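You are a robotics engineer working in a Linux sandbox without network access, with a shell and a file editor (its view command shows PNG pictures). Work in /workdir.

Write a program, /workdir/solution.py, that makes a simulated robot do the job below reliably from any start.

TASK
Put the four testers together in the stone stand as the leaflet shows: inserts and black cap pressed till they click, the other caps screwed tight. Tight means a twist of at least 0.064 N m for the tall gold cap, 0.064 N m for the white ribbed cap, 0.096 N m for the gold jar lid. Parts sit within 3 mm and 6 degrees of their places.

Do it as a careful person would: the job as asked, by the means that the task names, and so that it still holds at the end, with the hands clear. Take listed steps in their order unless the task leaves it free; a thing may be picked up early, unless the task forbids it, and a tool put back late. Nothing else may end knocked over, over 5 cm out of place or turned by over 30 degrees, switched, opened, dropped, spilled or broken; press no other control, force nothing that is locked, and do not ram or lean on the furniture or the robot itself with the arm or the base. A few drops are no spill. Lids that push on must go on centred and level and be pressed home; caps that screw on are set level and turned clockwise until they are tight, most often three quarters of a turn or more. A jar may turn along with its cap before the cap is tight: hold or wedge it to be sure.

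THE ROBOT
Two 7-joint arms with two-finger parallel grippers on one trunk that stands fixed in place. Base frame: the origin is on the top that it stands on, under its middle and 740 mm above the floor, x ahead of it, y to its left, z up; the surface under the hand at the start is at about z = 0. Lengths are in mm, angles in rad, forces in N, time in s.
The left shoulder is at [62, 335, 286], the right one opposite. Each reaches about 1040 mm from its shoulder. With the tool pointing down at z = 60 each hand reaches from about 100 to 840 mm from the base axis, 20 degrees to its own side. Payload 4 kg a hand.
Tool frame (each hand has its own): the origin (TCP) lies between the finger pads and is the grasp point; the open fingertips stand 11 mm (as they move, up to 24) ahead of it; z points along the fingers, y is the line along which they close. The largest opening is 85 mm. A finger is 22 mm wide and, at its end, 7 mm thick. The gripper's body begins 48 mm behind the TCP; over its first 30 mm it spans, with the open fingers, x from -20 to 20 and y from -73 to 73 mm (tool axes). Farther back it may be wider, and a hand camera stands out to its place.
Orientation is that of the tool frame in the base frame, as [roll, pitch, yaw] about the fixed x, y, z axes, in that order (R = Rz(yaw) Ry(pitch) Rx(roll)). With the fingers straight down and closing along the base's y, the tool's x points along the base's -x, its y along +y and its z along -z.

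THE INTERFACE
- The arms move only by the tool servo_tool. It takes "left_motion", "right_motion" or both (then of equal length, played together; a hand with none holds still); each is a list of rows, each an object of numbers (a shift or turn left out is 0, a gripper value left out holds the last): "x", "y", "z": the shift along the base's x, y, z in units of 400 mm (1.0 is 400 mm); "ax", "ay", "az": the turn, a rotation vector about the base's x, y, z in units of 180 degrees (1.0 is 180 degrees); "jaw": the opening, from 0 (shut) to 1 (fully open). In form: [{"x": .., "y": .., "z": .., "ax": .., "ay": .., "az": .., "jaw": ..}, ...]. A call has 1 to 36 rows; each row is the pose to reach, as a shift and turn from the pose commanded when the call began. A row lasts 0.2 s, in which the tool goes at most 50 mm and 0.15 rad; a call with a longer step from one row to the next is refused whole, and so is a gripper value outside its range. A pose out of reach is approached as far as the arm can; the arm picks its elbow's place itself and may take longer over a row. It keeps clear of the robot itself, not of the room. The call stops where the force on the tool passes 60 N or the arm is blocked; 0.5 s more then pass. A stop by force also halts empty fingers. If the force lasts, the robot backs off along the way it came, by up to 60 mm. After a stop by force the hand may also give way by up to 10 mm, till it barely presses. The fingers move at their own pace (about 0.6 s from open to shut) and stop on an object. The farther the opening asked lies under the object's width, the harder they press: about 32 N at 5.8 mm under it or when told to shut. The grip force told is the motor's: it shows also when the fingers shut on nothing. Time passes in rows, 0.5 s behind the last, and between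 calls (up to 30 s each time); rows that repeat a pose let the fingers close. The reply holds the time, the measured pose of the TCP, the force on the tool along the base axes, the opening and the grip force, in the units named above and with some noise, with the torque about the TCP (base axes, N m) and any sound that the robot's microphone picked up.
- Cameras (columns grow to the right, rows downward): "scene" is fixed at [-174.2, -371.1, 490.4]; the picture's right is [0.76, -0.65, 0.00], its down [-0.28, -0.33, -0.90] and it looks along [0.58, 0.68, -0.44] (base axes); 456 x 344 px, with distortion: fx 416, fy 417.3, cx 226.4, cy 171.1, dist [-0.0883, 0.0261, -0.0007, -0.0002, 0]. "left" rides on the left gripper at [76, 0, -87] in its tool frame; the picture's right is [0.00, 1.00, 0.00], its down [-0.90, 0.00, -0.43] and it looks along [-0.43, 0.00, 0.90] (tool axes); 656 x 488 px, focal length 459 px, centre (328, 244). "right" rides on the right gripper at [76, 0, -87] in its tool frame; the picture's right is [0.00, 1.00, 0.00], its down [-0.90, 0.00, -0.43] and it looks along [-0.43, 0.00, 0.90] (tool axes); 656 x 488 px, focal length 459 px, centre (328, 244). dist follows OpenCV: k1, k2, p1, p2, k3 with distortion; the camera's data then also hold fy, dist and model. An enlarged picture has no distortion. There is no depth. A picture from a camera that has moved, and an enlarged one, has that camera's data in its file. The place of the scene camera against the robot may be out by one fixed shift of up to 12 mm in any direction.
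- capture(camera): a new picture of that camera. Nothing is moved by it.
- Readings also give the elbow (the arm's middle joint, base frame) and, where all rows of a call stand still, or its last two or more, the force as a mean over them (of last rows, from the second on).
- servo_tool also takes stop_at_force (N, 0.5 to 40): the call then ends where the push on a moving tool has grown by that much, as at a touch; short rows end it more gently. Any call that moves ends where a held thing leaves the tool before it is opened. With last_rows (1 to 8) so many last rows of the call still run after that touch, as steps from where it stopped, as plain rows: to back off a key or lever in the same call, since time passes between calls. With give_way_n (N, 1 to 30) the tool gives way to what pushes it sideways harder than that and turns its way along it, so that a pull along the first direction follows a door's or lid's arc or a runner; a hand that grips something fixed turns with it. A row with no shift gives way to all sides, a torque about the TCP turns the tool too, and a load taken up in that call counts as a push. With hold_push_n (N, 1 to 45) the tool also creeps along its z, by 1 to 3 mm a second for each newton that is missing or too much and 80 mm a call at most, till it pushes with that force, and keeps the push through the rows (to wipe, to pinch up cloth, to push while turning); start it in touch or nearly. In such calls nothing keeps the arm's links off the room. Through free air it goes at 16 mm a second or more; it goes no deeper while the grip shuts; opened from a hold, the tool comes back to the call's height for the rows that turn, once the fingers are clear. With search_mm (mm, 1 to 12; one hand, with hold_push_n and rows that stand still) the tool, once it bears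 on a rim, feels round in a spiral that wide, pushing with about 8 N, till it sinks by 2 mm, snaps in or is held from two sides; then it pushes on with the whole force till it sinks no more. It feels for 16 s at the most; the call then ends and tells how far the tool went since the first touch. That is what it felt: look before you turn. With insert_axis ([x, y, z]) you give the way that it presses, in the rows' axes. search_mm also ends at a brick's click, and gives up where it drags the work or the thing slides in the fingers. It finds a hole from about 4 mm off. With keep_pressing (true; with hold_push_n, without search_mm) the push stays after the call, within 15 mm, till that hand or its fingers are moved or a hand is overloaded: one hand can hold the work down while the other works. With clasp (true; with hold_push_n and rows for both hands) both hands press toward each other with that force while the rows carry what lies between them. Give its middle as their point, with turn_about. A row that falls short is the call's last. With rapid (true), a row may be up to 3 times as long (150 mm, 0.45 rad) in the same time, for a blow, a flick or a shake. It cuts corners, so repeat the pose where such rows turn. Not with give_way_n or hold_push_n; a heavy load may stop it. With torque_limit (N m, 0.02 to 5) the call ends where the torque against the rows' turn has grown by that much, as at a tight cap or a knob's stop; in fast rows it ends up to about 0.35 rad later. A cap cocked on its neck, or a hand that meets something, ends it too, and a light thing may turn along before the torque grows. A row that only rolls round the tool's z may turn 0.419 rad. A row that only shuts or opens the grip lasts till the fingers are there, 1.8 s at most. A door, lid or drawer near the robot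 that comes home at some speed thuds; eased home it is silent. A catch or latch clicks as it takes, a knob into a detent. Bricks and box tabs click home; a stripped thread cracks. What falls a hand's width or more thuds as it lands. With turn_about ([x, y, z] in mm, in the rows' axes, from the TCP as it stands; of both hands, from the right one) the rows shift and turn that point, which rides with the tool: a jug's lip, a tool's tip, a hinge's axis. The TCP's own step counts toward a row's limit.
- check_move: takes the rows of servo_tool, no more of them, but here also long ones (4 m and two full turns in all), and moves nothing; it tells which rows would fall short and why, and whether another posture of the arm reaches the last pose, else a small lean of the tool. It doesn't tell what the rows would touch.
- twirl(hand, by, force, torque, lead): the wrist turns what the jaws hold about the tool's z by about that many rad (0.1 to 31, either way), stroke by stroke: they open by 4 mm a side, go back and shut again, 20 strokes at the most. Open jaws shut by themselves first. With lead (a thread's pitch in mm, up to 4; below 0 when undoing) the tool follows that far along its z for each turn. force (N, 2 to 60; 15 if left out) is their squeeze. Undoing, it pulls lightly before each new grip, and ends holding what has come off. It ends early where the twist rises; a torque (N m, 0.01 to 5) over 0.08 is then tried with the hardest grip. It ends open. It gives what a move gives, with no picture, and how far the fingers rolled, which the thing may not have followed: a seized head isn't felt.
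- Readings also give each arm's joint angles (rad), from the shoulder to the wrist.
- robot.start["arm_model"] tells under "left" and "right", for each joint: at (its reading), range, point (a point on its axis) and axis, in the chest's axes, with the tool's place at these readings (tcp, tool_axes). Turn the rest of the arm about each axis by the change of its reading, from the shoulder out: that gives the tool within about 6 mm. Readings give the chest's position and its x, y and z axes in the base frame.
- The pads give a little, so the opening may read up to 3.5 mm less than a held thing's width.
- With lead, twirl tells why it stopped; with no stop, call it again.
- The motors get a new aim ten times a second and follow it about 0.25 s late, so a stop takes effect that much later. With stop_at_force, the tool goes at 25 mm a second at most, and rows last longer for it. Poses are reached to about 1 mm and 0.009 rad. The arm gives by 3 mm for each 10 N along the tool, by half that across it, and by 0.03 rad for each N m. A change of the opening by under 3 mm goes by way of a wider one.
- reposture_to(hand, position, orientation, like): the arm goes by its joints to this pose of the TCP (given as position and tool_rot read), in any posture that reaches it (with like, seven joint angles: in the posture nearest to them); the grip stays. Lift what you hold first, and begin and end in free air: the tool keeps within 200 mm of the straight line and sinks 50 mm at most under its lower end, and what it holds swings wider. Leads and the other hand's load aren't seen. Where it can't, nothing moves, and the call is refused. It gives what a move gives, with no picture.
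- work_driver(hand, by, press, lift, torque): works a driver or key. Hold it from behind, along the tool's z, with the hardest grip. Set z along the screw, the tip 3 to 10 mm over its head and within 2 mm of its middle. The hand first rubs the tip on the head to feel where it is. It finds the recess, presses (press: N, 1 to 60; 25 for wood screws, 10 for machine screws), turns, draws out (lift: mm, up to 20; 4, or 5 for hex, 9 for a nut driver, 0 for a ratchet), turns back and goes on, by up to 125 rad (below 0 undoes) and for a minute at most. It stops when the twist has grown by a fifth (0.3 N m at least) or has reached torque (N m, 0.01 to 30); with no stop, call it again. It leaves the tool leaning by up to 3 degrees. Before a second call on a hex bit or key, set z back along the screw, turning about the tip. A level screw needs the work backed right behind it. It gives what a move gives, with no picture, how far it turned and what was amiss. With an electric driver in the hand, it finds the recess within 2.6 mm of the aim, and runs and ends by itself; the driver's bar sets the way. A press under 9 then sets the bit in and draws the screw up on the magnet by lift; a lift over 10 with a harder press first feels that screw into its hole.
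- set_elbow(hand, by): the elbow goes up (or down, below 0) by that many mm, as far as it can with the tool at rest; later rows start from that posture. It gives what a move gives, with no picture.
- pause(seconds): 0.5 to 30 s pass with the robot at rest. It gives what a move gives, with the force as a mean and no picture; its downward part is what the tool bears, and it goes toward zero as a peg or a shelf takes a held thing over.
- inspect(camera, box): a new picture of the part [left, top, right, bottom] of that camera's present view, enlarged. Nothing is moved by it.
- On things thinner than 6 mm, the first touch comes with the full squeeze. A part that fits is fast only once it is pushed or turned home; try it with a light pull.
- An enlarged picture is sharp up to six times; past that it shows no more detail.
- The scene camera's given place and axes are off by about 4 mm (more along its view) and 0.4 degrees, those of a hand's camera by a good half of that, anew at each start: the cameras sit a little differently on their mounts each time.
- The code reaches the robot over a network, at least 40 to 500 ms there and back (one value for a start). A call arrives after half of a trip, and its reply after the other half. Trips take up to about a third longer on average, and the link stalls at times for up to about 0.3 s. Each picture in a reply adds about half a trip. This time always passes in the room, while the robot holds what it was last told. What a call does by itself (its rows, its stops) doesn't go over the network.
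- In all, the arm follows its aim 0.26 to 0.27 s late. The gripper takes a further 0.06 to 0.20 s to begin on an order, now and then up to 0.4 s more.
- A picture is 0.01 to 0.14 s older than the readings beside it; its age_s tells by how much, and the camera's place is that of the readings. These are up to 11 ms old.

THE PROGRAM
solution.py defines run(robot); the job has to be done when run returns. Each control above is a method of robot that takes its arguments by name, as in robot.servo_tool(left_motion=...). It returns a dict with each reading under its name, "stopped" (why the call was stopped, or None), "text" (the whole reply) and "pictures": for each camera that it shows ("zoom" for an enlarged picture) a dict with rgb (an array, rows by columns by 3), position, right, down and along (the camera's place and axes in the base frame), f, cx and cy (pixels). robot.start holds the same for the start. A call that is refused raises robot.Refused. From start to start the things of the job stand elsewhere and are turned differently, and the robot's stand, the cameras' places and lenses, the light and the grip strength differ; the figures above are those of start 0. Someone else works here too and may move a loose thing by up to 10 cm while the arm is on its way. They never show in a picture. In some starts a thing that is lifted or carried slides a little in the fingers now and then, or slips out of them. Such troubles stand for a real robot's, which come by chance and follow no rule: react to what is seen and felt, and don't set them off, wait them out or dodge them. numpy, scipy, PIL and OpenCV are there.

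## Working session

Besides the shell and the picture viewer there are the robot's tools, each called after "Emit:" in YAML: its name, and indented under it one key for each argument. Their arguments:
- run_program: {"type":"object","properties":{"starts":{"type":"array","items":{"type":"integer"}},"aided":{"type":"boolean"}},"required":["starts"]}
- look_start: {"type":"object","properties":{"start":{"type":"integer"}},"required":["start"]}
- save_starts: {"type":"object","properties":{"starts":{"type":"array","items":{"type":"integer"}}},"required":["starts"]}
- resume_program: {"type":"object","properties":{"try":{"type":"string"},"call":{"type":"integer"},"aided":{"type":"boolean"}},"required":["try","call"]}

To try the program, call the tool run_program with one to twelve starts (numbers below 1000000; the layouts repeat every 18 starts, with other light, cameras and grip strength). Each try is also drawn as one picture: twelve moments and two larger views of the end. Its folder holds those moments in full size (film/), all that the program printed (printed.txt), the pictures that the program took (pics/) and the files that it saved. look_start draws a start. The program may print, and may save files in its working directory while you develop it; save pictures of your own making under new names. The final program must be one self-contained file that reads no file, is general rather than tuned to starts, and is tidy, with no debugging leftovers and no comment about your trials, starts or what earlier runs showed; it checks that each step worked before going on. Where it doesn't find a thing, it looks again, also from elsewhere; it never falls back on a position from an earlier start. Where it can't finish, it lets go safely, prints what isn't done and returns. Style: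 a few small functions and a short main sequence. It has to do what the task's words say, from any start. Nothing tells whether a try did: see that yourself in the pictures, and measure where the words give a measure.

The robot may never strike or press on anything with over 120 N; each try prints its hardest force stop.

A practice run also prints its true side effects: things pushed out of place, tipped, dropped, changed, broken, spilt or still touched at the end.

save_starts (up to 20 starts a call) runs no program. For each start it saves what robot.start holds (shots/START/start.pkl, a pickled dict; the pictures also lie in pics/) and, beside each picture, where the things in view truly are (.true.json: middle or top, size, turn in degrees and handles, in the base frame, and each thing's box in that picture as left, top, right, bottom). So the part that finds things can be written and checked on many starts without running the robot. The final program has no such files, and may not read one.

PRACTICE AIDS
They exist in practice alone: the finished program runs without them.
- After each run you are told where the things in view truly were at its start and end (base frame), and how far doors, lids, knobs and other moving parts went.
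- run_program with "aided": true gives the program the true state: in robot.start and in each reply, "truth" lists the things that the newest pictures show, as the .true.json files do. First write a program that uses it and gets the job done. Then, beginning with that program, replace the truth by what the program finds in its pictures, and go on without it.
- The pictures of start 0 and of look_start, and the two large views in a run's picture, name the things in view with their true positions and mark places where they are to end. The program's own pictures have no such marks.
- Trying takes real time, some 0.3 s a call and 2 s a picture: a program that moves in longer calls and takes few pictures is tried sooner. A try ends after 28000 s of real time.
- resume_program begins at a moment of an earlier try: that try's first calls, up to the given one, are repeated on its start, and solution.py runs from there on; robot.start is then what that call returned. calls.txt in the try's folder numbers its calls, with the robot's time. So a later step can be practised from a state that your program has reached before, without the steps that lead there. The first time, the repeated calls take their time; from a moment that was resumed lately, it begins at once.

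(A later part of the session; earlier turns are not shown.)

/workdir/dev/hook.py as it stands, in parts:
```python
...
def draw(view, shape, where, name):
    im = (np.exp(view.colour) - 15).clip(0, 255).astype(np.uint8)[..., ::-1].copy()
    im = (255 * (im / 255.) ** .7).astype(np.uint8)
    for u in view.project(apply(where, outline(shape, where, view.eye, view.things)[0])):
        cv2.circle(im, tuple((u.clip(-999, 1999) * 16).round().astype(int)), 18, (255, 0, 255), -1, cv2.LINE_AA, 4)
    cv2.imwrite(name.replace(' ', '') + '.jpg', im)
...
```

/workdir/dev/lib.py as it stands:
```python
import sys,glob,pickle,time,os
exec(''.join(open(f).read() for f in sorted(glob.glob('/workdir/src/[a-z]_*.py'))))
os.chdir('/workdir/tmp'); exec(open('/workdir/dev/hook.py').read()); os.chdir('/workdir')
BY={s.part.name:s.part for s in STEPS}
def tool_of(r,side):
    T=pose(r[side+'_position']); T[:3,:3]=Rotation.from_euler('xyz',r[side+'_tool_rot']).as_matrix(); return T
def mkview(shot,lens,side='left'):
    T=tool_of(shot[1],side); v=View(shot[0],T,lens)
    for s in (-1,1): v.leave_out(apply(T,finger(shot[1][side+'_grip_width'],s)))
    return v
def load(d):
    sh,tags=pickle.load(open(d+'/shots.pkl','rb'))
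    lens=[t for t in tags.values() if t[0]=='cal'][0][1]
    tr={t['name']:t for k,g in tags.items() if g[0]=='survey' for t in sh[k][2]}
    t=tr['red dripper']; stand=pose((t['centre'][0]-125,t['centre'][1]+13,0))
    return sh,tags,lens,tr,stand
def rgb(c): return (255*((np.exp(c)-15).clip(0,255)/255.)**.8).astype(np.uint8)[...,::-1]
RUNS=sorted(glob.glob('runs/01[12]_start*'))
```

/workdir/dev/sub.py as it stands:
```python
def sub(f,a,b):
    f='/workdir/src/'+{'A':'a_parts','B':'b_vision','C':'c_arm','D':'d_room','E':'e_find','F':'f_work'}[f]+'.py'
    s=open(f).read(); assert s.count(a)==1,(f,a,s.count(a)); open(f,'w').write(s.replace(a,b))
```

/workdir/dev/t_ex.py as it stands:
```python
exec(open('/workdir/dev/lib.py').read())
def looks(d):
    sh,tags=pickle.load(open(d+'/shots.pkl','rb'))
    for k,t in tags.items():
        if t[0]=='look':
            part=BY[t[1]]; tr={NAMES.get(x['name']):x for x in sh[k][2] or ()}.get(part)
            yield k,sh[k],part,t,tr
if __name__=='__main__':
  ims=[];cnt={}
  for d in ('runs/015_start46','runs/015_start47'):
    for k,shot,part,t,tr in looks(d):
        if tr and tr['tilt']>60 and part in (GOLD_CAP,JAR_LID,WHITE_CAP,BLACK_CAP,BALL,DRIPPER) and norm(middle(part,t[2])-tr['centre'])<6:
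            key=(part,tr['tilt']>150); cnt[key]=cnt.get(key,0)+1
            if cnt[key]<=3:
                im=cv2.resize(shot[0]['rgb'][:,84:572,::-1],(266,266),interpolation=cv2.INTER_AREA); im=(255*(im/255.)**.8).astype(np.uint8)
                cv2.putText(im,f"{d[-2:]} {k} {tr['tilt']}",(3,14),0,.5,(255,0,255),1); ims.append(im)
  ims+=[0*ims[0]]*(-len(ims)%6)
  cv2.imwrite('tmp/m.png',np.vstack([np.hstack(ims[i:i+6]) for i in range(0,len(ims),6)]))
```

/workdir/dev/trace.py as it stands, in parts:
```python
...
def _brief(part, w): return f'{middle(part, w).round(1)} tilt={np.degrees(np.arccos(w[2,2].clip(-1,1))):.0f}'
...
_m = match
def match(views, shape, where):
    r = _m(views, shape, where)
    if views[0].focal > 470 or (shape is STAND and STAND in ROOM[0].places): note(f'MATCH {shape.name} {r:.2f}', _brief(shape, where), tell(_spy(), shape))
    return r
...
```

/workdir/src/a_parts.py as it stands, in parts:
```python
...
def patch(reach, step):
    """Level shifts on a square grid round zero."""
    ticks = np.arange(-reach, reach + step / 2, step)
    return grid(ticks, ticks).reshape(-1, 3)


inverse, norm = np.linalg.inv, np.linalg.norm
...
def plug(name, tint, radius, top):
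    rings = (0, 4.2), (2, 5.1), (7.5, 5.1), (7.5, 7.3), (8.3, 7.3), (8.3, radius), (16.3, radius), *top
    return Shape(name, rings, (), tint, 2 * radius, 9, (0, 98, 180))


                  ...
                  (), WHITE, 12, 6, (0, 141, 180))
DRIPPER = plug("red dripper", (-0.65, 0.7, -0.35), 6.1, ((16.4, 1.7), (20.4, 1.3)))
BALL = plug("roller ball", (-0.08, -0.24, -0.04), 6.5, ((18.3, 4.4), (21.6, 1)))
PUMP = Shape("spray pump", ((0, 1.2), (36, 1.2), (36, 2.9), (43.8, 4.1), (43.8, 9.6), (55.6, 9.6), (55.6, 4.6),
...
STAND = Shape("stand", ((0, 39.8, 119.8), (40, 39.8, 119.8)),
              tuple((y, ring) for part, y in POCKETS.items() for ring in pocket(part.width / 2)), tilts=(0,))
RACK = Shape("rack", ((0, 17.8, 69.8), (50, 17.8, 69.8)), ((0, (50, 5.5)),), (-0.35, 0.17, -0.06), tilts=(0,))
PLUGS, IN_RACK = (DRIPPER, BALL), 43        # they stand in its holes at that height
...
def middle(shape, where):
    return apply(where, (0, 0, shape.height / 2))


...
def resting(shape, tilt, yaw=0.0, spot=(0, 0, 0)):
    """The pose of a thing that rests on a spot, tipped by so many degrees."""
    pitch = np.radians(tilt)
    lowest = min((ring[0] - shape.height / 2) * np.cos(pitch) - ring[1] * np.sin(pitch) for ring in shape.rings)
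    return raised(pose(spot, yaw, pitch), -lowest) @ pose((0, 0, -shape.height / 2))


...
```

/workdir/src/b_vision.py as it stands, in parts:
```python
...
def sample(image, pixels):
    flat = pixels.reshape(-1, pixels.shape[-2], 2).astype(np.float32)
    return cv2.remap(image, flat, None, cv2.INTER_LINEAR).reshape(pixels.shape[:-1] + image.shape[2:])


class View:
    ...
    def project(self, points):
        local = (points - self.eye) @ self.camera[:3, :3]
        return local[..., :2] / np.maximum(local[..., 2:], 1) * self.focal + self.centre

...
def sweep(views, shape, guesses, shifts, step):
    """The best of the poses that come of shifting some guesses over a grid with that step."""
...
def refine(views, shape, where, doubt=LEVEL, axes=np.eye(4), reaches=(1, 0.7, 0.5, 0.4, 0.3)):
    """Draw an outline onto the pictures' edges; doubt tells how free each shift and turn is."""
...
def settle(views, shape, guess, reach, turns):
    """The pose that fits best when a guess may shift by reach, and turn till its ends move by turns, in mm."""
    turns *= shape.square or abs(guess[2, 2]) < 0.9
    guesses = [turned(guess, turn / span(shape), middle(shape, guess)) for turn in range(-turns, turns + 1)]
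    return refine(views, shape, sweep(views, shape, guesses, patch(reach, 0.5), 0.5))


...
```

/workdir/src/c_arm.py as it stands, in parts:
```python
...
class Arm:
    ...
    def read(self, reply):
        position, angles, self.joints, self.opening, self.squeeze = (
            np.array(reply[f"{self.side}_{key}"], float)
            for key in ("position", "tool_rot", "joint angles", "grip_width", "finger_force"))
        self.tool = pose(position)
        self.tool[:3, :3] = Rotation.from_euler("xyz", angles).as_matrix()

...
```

View /workdir/tmp/m.png

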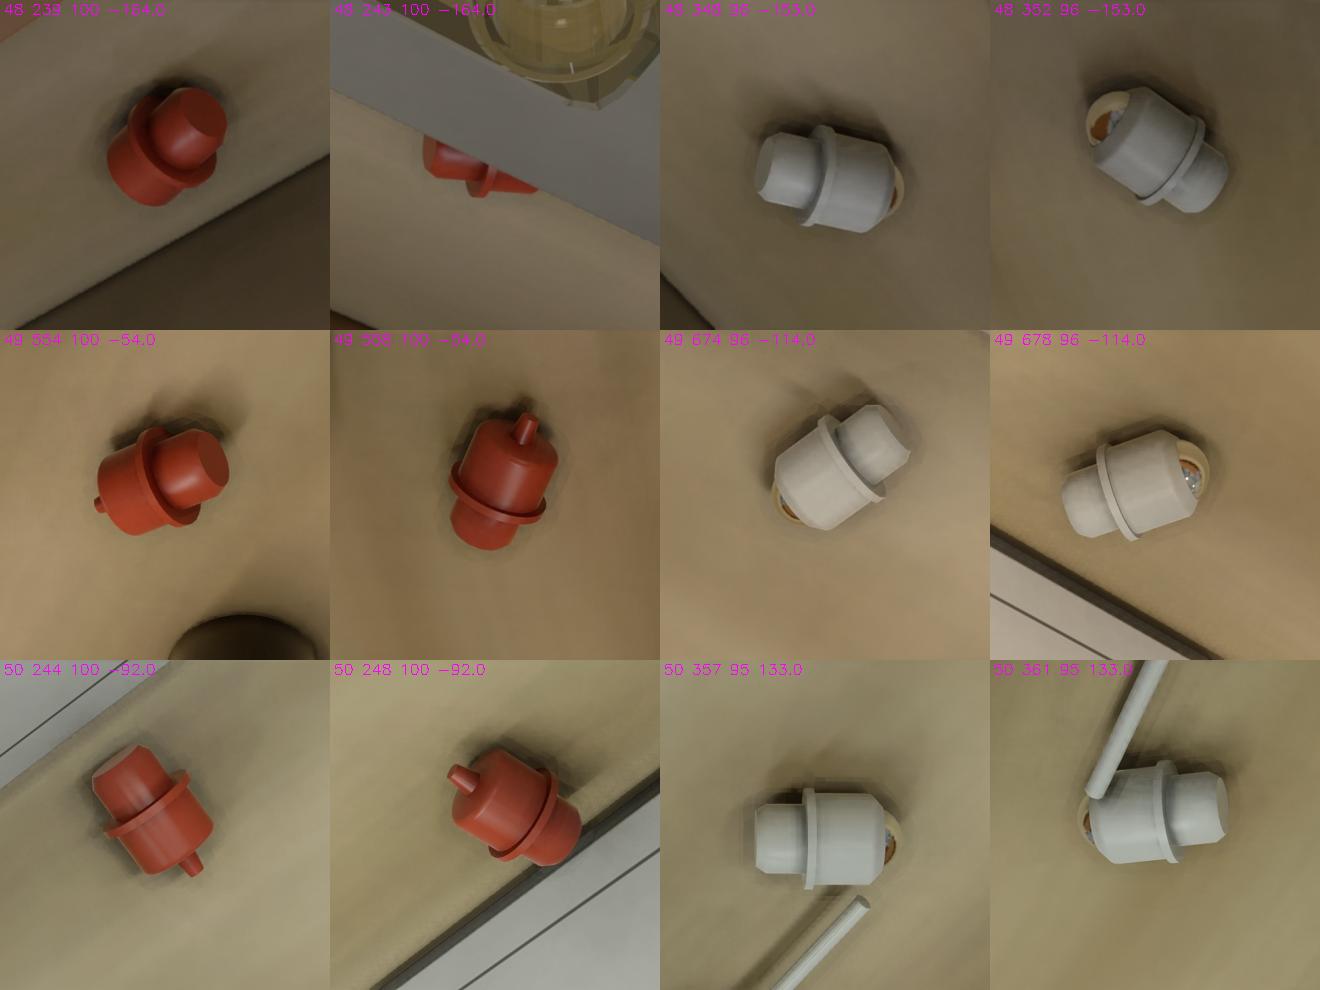

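```bash
cd /workdir; cat > dev/t_ex3.py <<'E'
exec(open('/workdir/dev/t_ex.py').read().split("if __name__")[0])
ims=[]
for d in sorted(glob.glob('runs/016_start*')):
    cnt={}
    for k,shot,part,t,tr in looks(d):
        if tr and tr['tilt']>60 and part in PLUGS and norm(middle(part,t[2])-tr['centre'])<8:
            cnt[part]=cnt.get(part,0)+1
            if cnt[part]<=2:
                v=mkview(shot,t[3],t[4])
                best=None
                for yaw in np.arange(0,2*pi,0.15):
                    w=settle([v],part,resting(part,98,yaw,(*tr['centre'][:2],0)),2,0); m=_m([v],part,w)
                    if best is None or m>best[0]: best=m,w,yaw
                m,w,yaw=best
                print(d,k,part.name,round(m,2),middle(part,w),np.degrees(np.arctan2(w[1,2],w[0,2])).round(),tr['yaw'],tr['centre'], 'guess', _brief(part,t[2]))
                draw(v,part,w,'tmp/x'); ims.append(cv2.resize(cv2.imread('tmp/x.jpg')[:,84:572],(330,330),interpolation=cv2.INTER_AREA))
ims+=[0*ims[0]]*(-len(ims)%4)
cv2.imwrite('tmp/m.png',np.vstack([np.hstack(ims[i:i+4]) for i in range(0,len(ims),4)]))
E
export OMP_NUM_THREADS=1; python dev/t_ex3.py | cut -c1-300
```

```text
Traceback (most recent call last):
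  File "/workdir/dev/t_ex3.py", line 12, in <module>
    w=settle([v],part,resting(part,98,yaw,(*tr['centre'][:2],0)),2,0); m=_m([v],part,w)
                                                                         ^^
NameError: name '_m' is not defined
```

View /workdir/tmp/m.png

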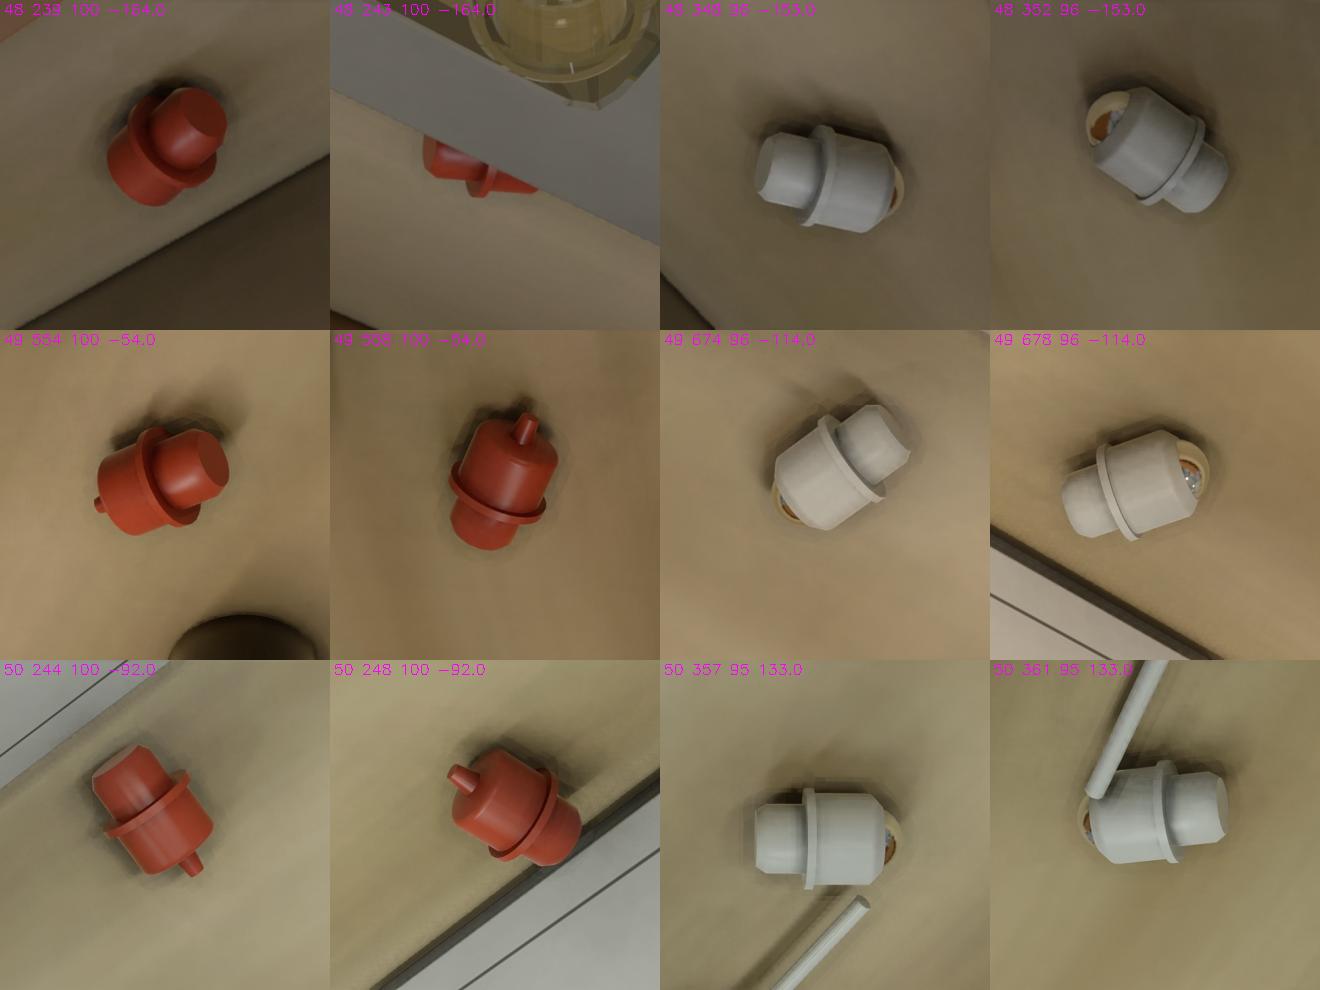

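View /workdir/runs/016_start49/film.png

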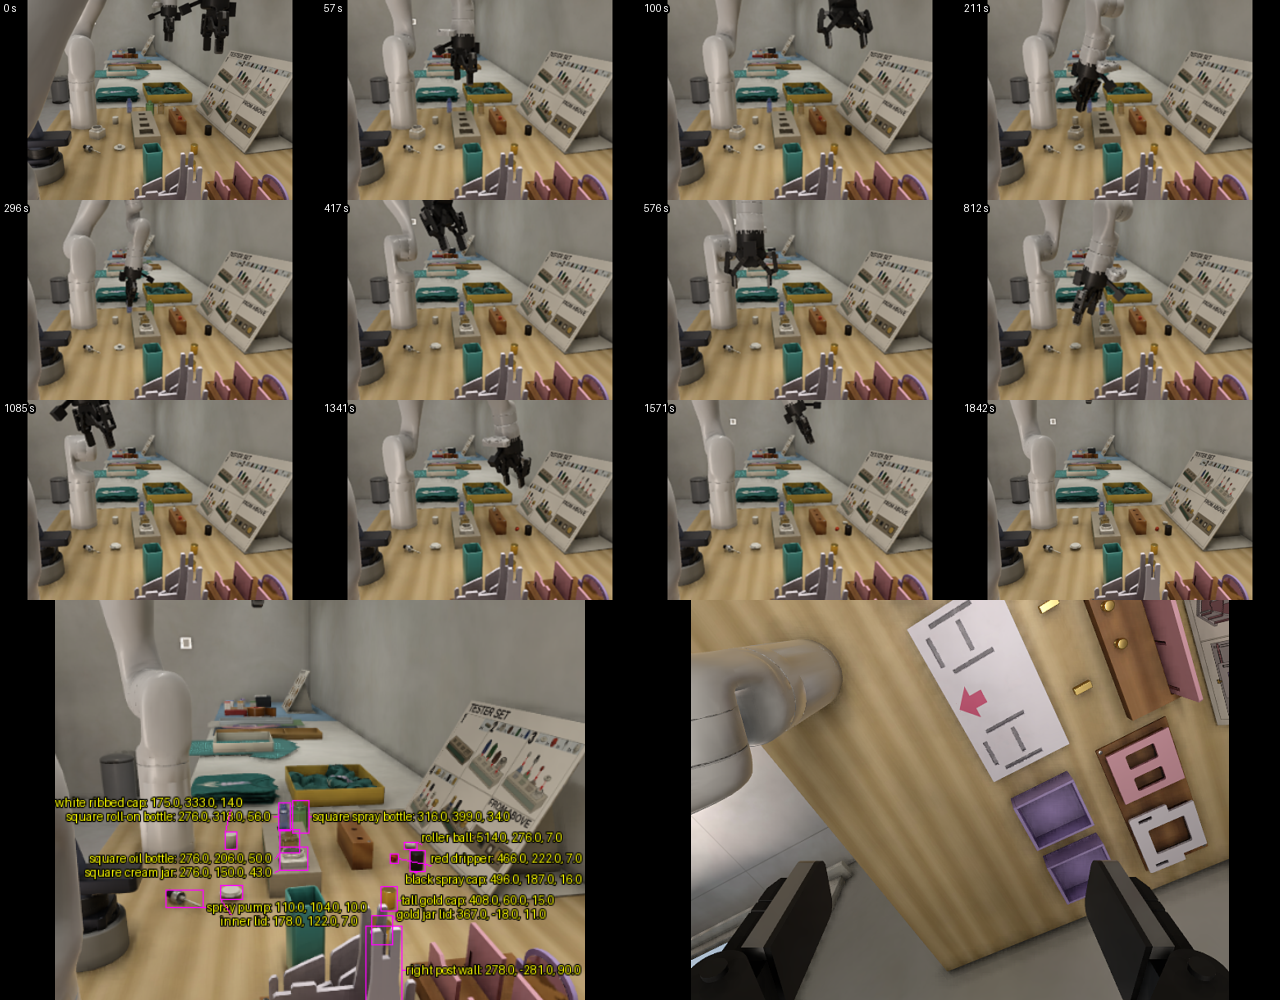

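```bash
cd /workdir; sed -i 's/_m(\[v\]/match([v]/; s/, .guess., _brief(part,t\[2\]))/, "guess", middle(part,t[2]), t[2][:3,2])/' dev/t_ex3.py; export OMP_NUM_THREADS=1; python dev/t_ex3.py | cut -c1-300
```

```text
runs/016_start48 239 red dripper 0.52 [336.   136.12   6.96] 105.0 -164.0 [336.0, 137.0, 7.0] guess [335.72 136.47  10.2 ] [-0.  0.  1.]
runs/016_start48 243 red dripper 0.15 [337.41 134.64   6.96] 51.0 -164.0 [336.0, 137.0, 7.0] guess [335.72 136.47  10.2 ] [-0.  0.  1.]
runs/016_start48 348 roller ball 0.41 [352.44 231.18   7.2 ] -57.0 -153.0 [352.0, 232.0, 7.0] guess [352.82 234.51   7.2 ] [-0.75 -0.65 -0.14]
runs/016_start48 352 roller ball 0.51 [352.36 231.67   7.2 ] -52.0 -153.0 [352.0, 232.0, 7.0] guess [352.82 234.51   7.2 ] [-0.75 -0.65 -0.14]
runs/016_start49 554 red dripper 0.51 [466.17 221.94   6.96] -123.0 -54.0 [466.0, 222.0, 7.0] guess [467.22 222.6   10.2 ] [-0. -0.  1.]
runs/016_start49 558 red dripper 0.49 [466.01 222.02   6.96] -123.0 -54.0 [466.0, 222.0, 7.0] guess [467.22 222.6   10.2 ] [-0. -0.  1.]
runs/016_start49 674 roller ball 0.34 [514.13 276.1    7.2 ] 157.0 -114.0 [514.0, 276.0, 7.0] guess [511.19 275.85  10.8 ] [-0. -0. -1.]
runs/016_start49 678 roller ball 0.47 [514.41 275.37   7.2 ] 156.0 -114.0 [514.0, 276.0, 7.0] guess [511.19 275.85  10.8 ] [-0. -0. -1.]
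runs/016_start50 244 red dripper 0.6 [534.08 164.55   6.96] -180.0 -92.0 [534.0, 165.0, 7.0] guess [532.41 164.07  10.2 ] [-0.  0. -1.]
runs/016_start50 248 red dripper 0.53 [533.63 165.25   6.96] 179.0 -92.0 [534.0, 165.0, 7.0] guess [532.41 164.07  10.2 ] [-0.  0. -1.]
runs/016_start50 357 roller ball 0.38 [477.54 213.44   7.2 ] -143.0 133.0 [477.0, 214.0, 7.0] guess [479.32 212.07   7.2 ] [-0.65  0.74 -0.14]
runs/016_start50 361 roller ball 0.35 [478.48 213.96   7.2 ] -145.0 133.0 [477.0, 214.0, 7.0] guess [479.32 212.07   7.2 ] [-0.65  0.74 -0.14]
```

View /workdir/tmp/m.png

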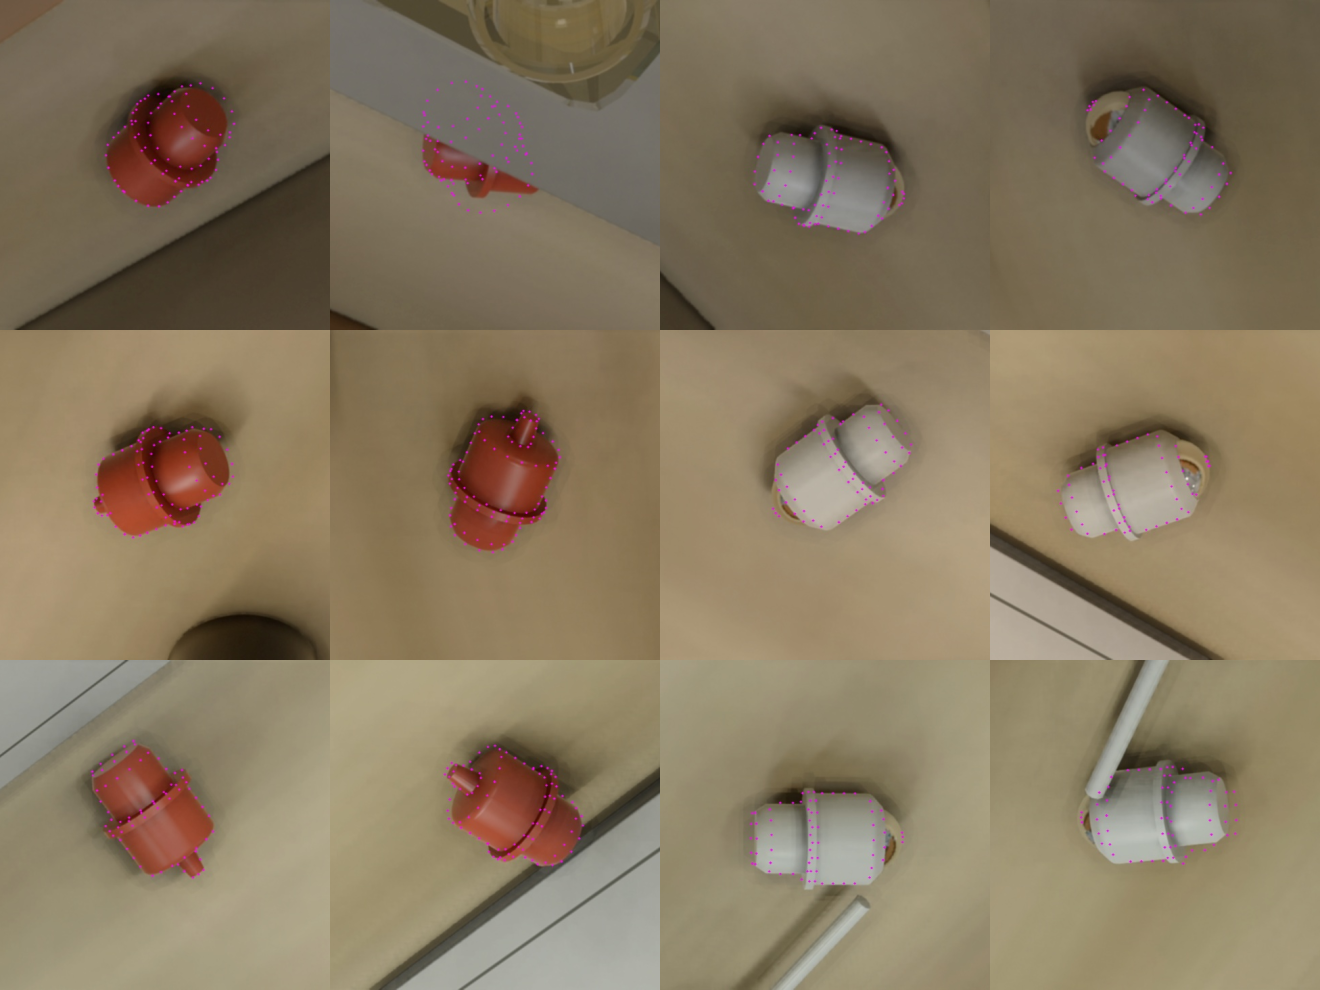

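```bash
cd /workdir; cat > dev/t_fitplug.py <<'E'
exec(open('/workdir/dev/t_ex.py').read().split("if __name__")[0])
groups={}
for d in sorted(glob.glob('runs/016_start*')):
    for k,shot,part,t,tr in looks(d):
        if tr and tr['tilt']>60 and part in PLUGS and norm(middle(part,t[2])-tr['centre'])<8:
            v=mkview(shot,t[3],t[4]); v.things={ {**BY,'stand':STAND,'rack':RACK}[n]:w for n,w in t[5].items()}
            g=groups.setdefault((d,part),[tr,[]]); g[1].append(v)
data=[]
for (d,part),(tr,views) in groups.items():
    views=views[:4]
    w=sweep(views,part,[resting(part,98,y,(*tr['centre'][:2],0)) for y in np.arange(0,2*pi,0.1)],patch(2,.5),.5)
    w=refine(views,part,w,(5,5,5,5,5,5)); data.append((part,views,w)); print(d,part.name,len(views),round(match(views,part,w),2),middle(part,w),np.degrees(np.arccos(w[2,2])).round(1))
ims=[]
for part,views,w in data:
    for v in views[:2]:
        # unwarp onto the plane through the axis that faces the camera
        z=w[:3,2]; n=v.eye-middle(part,w); x=np.cross(z,n); x/=norm(x)
        ang=np.degrees(np.arccos(abs(z@n)/norm(n)))
        S=18; a=np.arange(-2,24,1/S); b=np.arange(-9,9,1/S)
        P=w[:3,3]+a[None,:,None]*z+b[:,None,None]*x
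        im=rgb(sample(v.colour,v.project(P))).copy()
        for h in range(0,23,2): cv2.line(im,(int((h+2)*S),0),(int((h+2)*S),8 if h%10 else 16),(255,255,255),1)
        for h,r in part.rings:
            for s in (-1,1): cv2.circle(im,(int((h+2)*S),int((9+s*r)*S)),2,(255,0,255),-1)
        cv2.putText(im,f'{ang:.0f}',(3,40),0,.6,(255,255,255),1); ims.append(im)
ims+=[0*ims[0]]*(-len(ims)%3)
cv2.imwrite('tmp/m.png',np.vstack([np.hstack(ims[i:i+3]) for i in range(0,len(ims),3)]))
E
export OMP_NUM_THREADS=1; python dev/t_fitplug.py | cut -c1-300
```

```text
runs/016_start48 red dripper 4 0.45 [335.61 136.61   6.61] 100.1
runs/016_start48 roller ball 4 0.47 [352.51 231.54   6.91] 97.3
runs/016_start49 red dripper 4 0.51 [466.07 222.1    7.02] 99.7
runs/016_start49 roller ball 4 0.38 [514.33 275.65   7.27] 95.7
runs/016_start50 red dripper 4 0.47 [534.16 164.74   6.71] 100.2
runs/016_start50 roller ball 4 0.32 [478.47 214.36   7.21] 95.6
```

View /workdir/tmp/m.png

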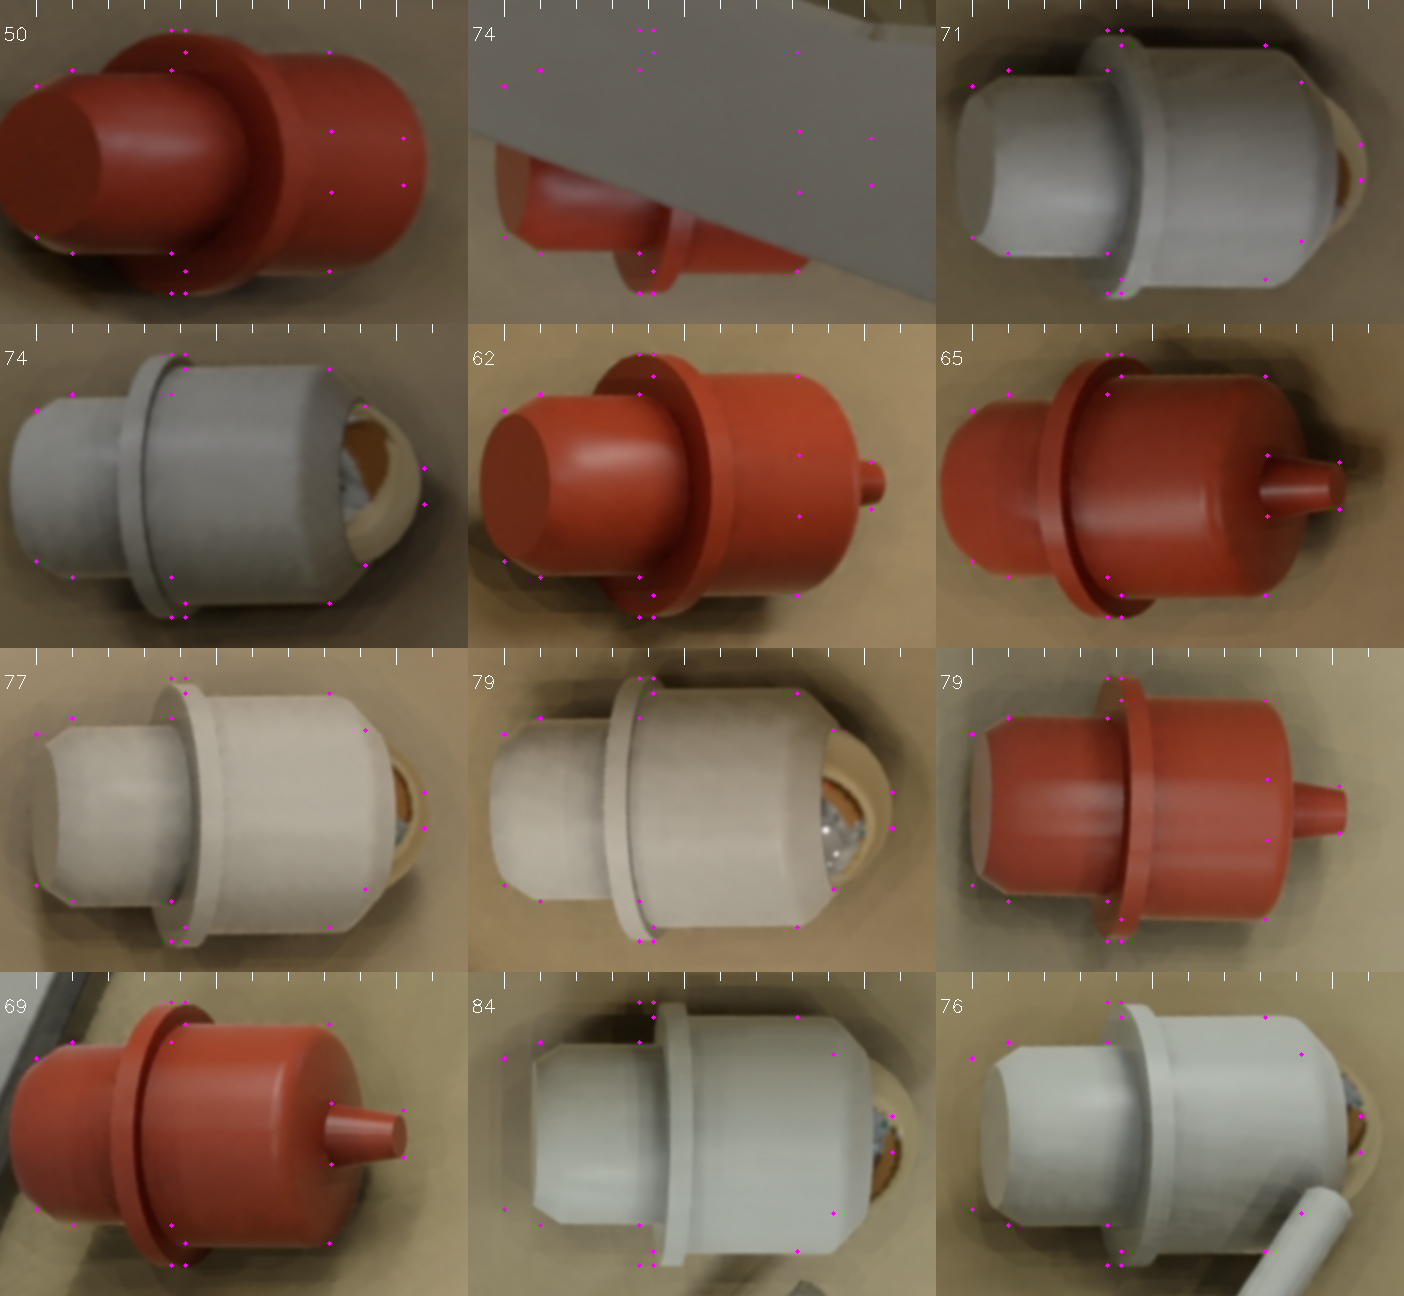

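```bash
cd /workdir; cat dev/sub.py; cat > tmp/e1.py <<'E'
exec(open('dev/sub.py').read())
sub('A','rings = (0, 4.2), (2, 5.1), (7.5, 5.1), (7.5, 7.3), (8.3, 7.3), (8.3, radius), (16.3, radius), *top','rings = (0, 3.9), (1.4, 5), (7.1, 5), (7.1, 7.3), (8.3, 7.3), (8.3, radius), (16.3, radius), *top')
sub('A','((16.4, 1.7), (20.4, 1.3))','((16.4, 1.7), (20.3, 1.2))')
sub('A','6.5, ((18.3, 4.4), (21.6, 1))','6.5, ((18.3, 4.5), (21.3, 1))')
E
python tmp/e1.py; export OMP_NUM_THREADS=1; python dev/t_fitplug.py | cut -c1-300
cat > dev/t_up.py <<'E'
exec(open('/workdir/dev/t_ex.py').read().split("if __name__")[0])
for part0 in PLUGS:
  r=[]
  for d in sorted(glob.glob('runs/014_start*')):
    for k,shot,part,t,tr in looks(d):
        if part is part0:
            v=mkview(shot,t[3],t[4]); v.things={ {**BY,'stand':STAND,'rack':RACK}[n]:w for n,w in t[5].items()}
            r.append(match([v],part,settle([v],part,t[2],3,2)))
  print(part0.name,np.round(r,2))
E
python dev/t_up.py
```

```text
def sub(f,a,b):
    f='/workdir/src/'+{'A':'a_parts','B':'b_vision','C':'c_arm','D':'d_room','E':'e_find','F':'f_work'}[f]+'.py'
    s=open(f).read(); assert s.count(a)==1,(f,a,s.count(a)); open(f,'w').write(s.replace(a,b))
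runs/016_start48 red dripper 4 0.57 [335.54 136.96   6.57] 99.8
runs/016_start48 roller ball 4 0.51 [352.48 231.51   6.93] 96.1
runs/016_start49 red dripper 4 0.62 [465.86 221.84   7.13] 99.2
runs/016_start49 roller ball 4 0.59 [514.21 275.6    7.87] 96.4
runs/016_start50 red dripper 4 0.54 [533.8  164.89   6.85] 100.2
runs/016_start50 roller ball 4 0.47 [477.55 213.78   7.06] 95.1
red dripper [0.87 0.85 0.87 0.84 0.91 0.9  0.89 0.89 0.89 0.9 ]
roller ball [0.71 0.73 0.8  0.77 0.83 0.76 0.8  0.79 0.82 0.81]
```

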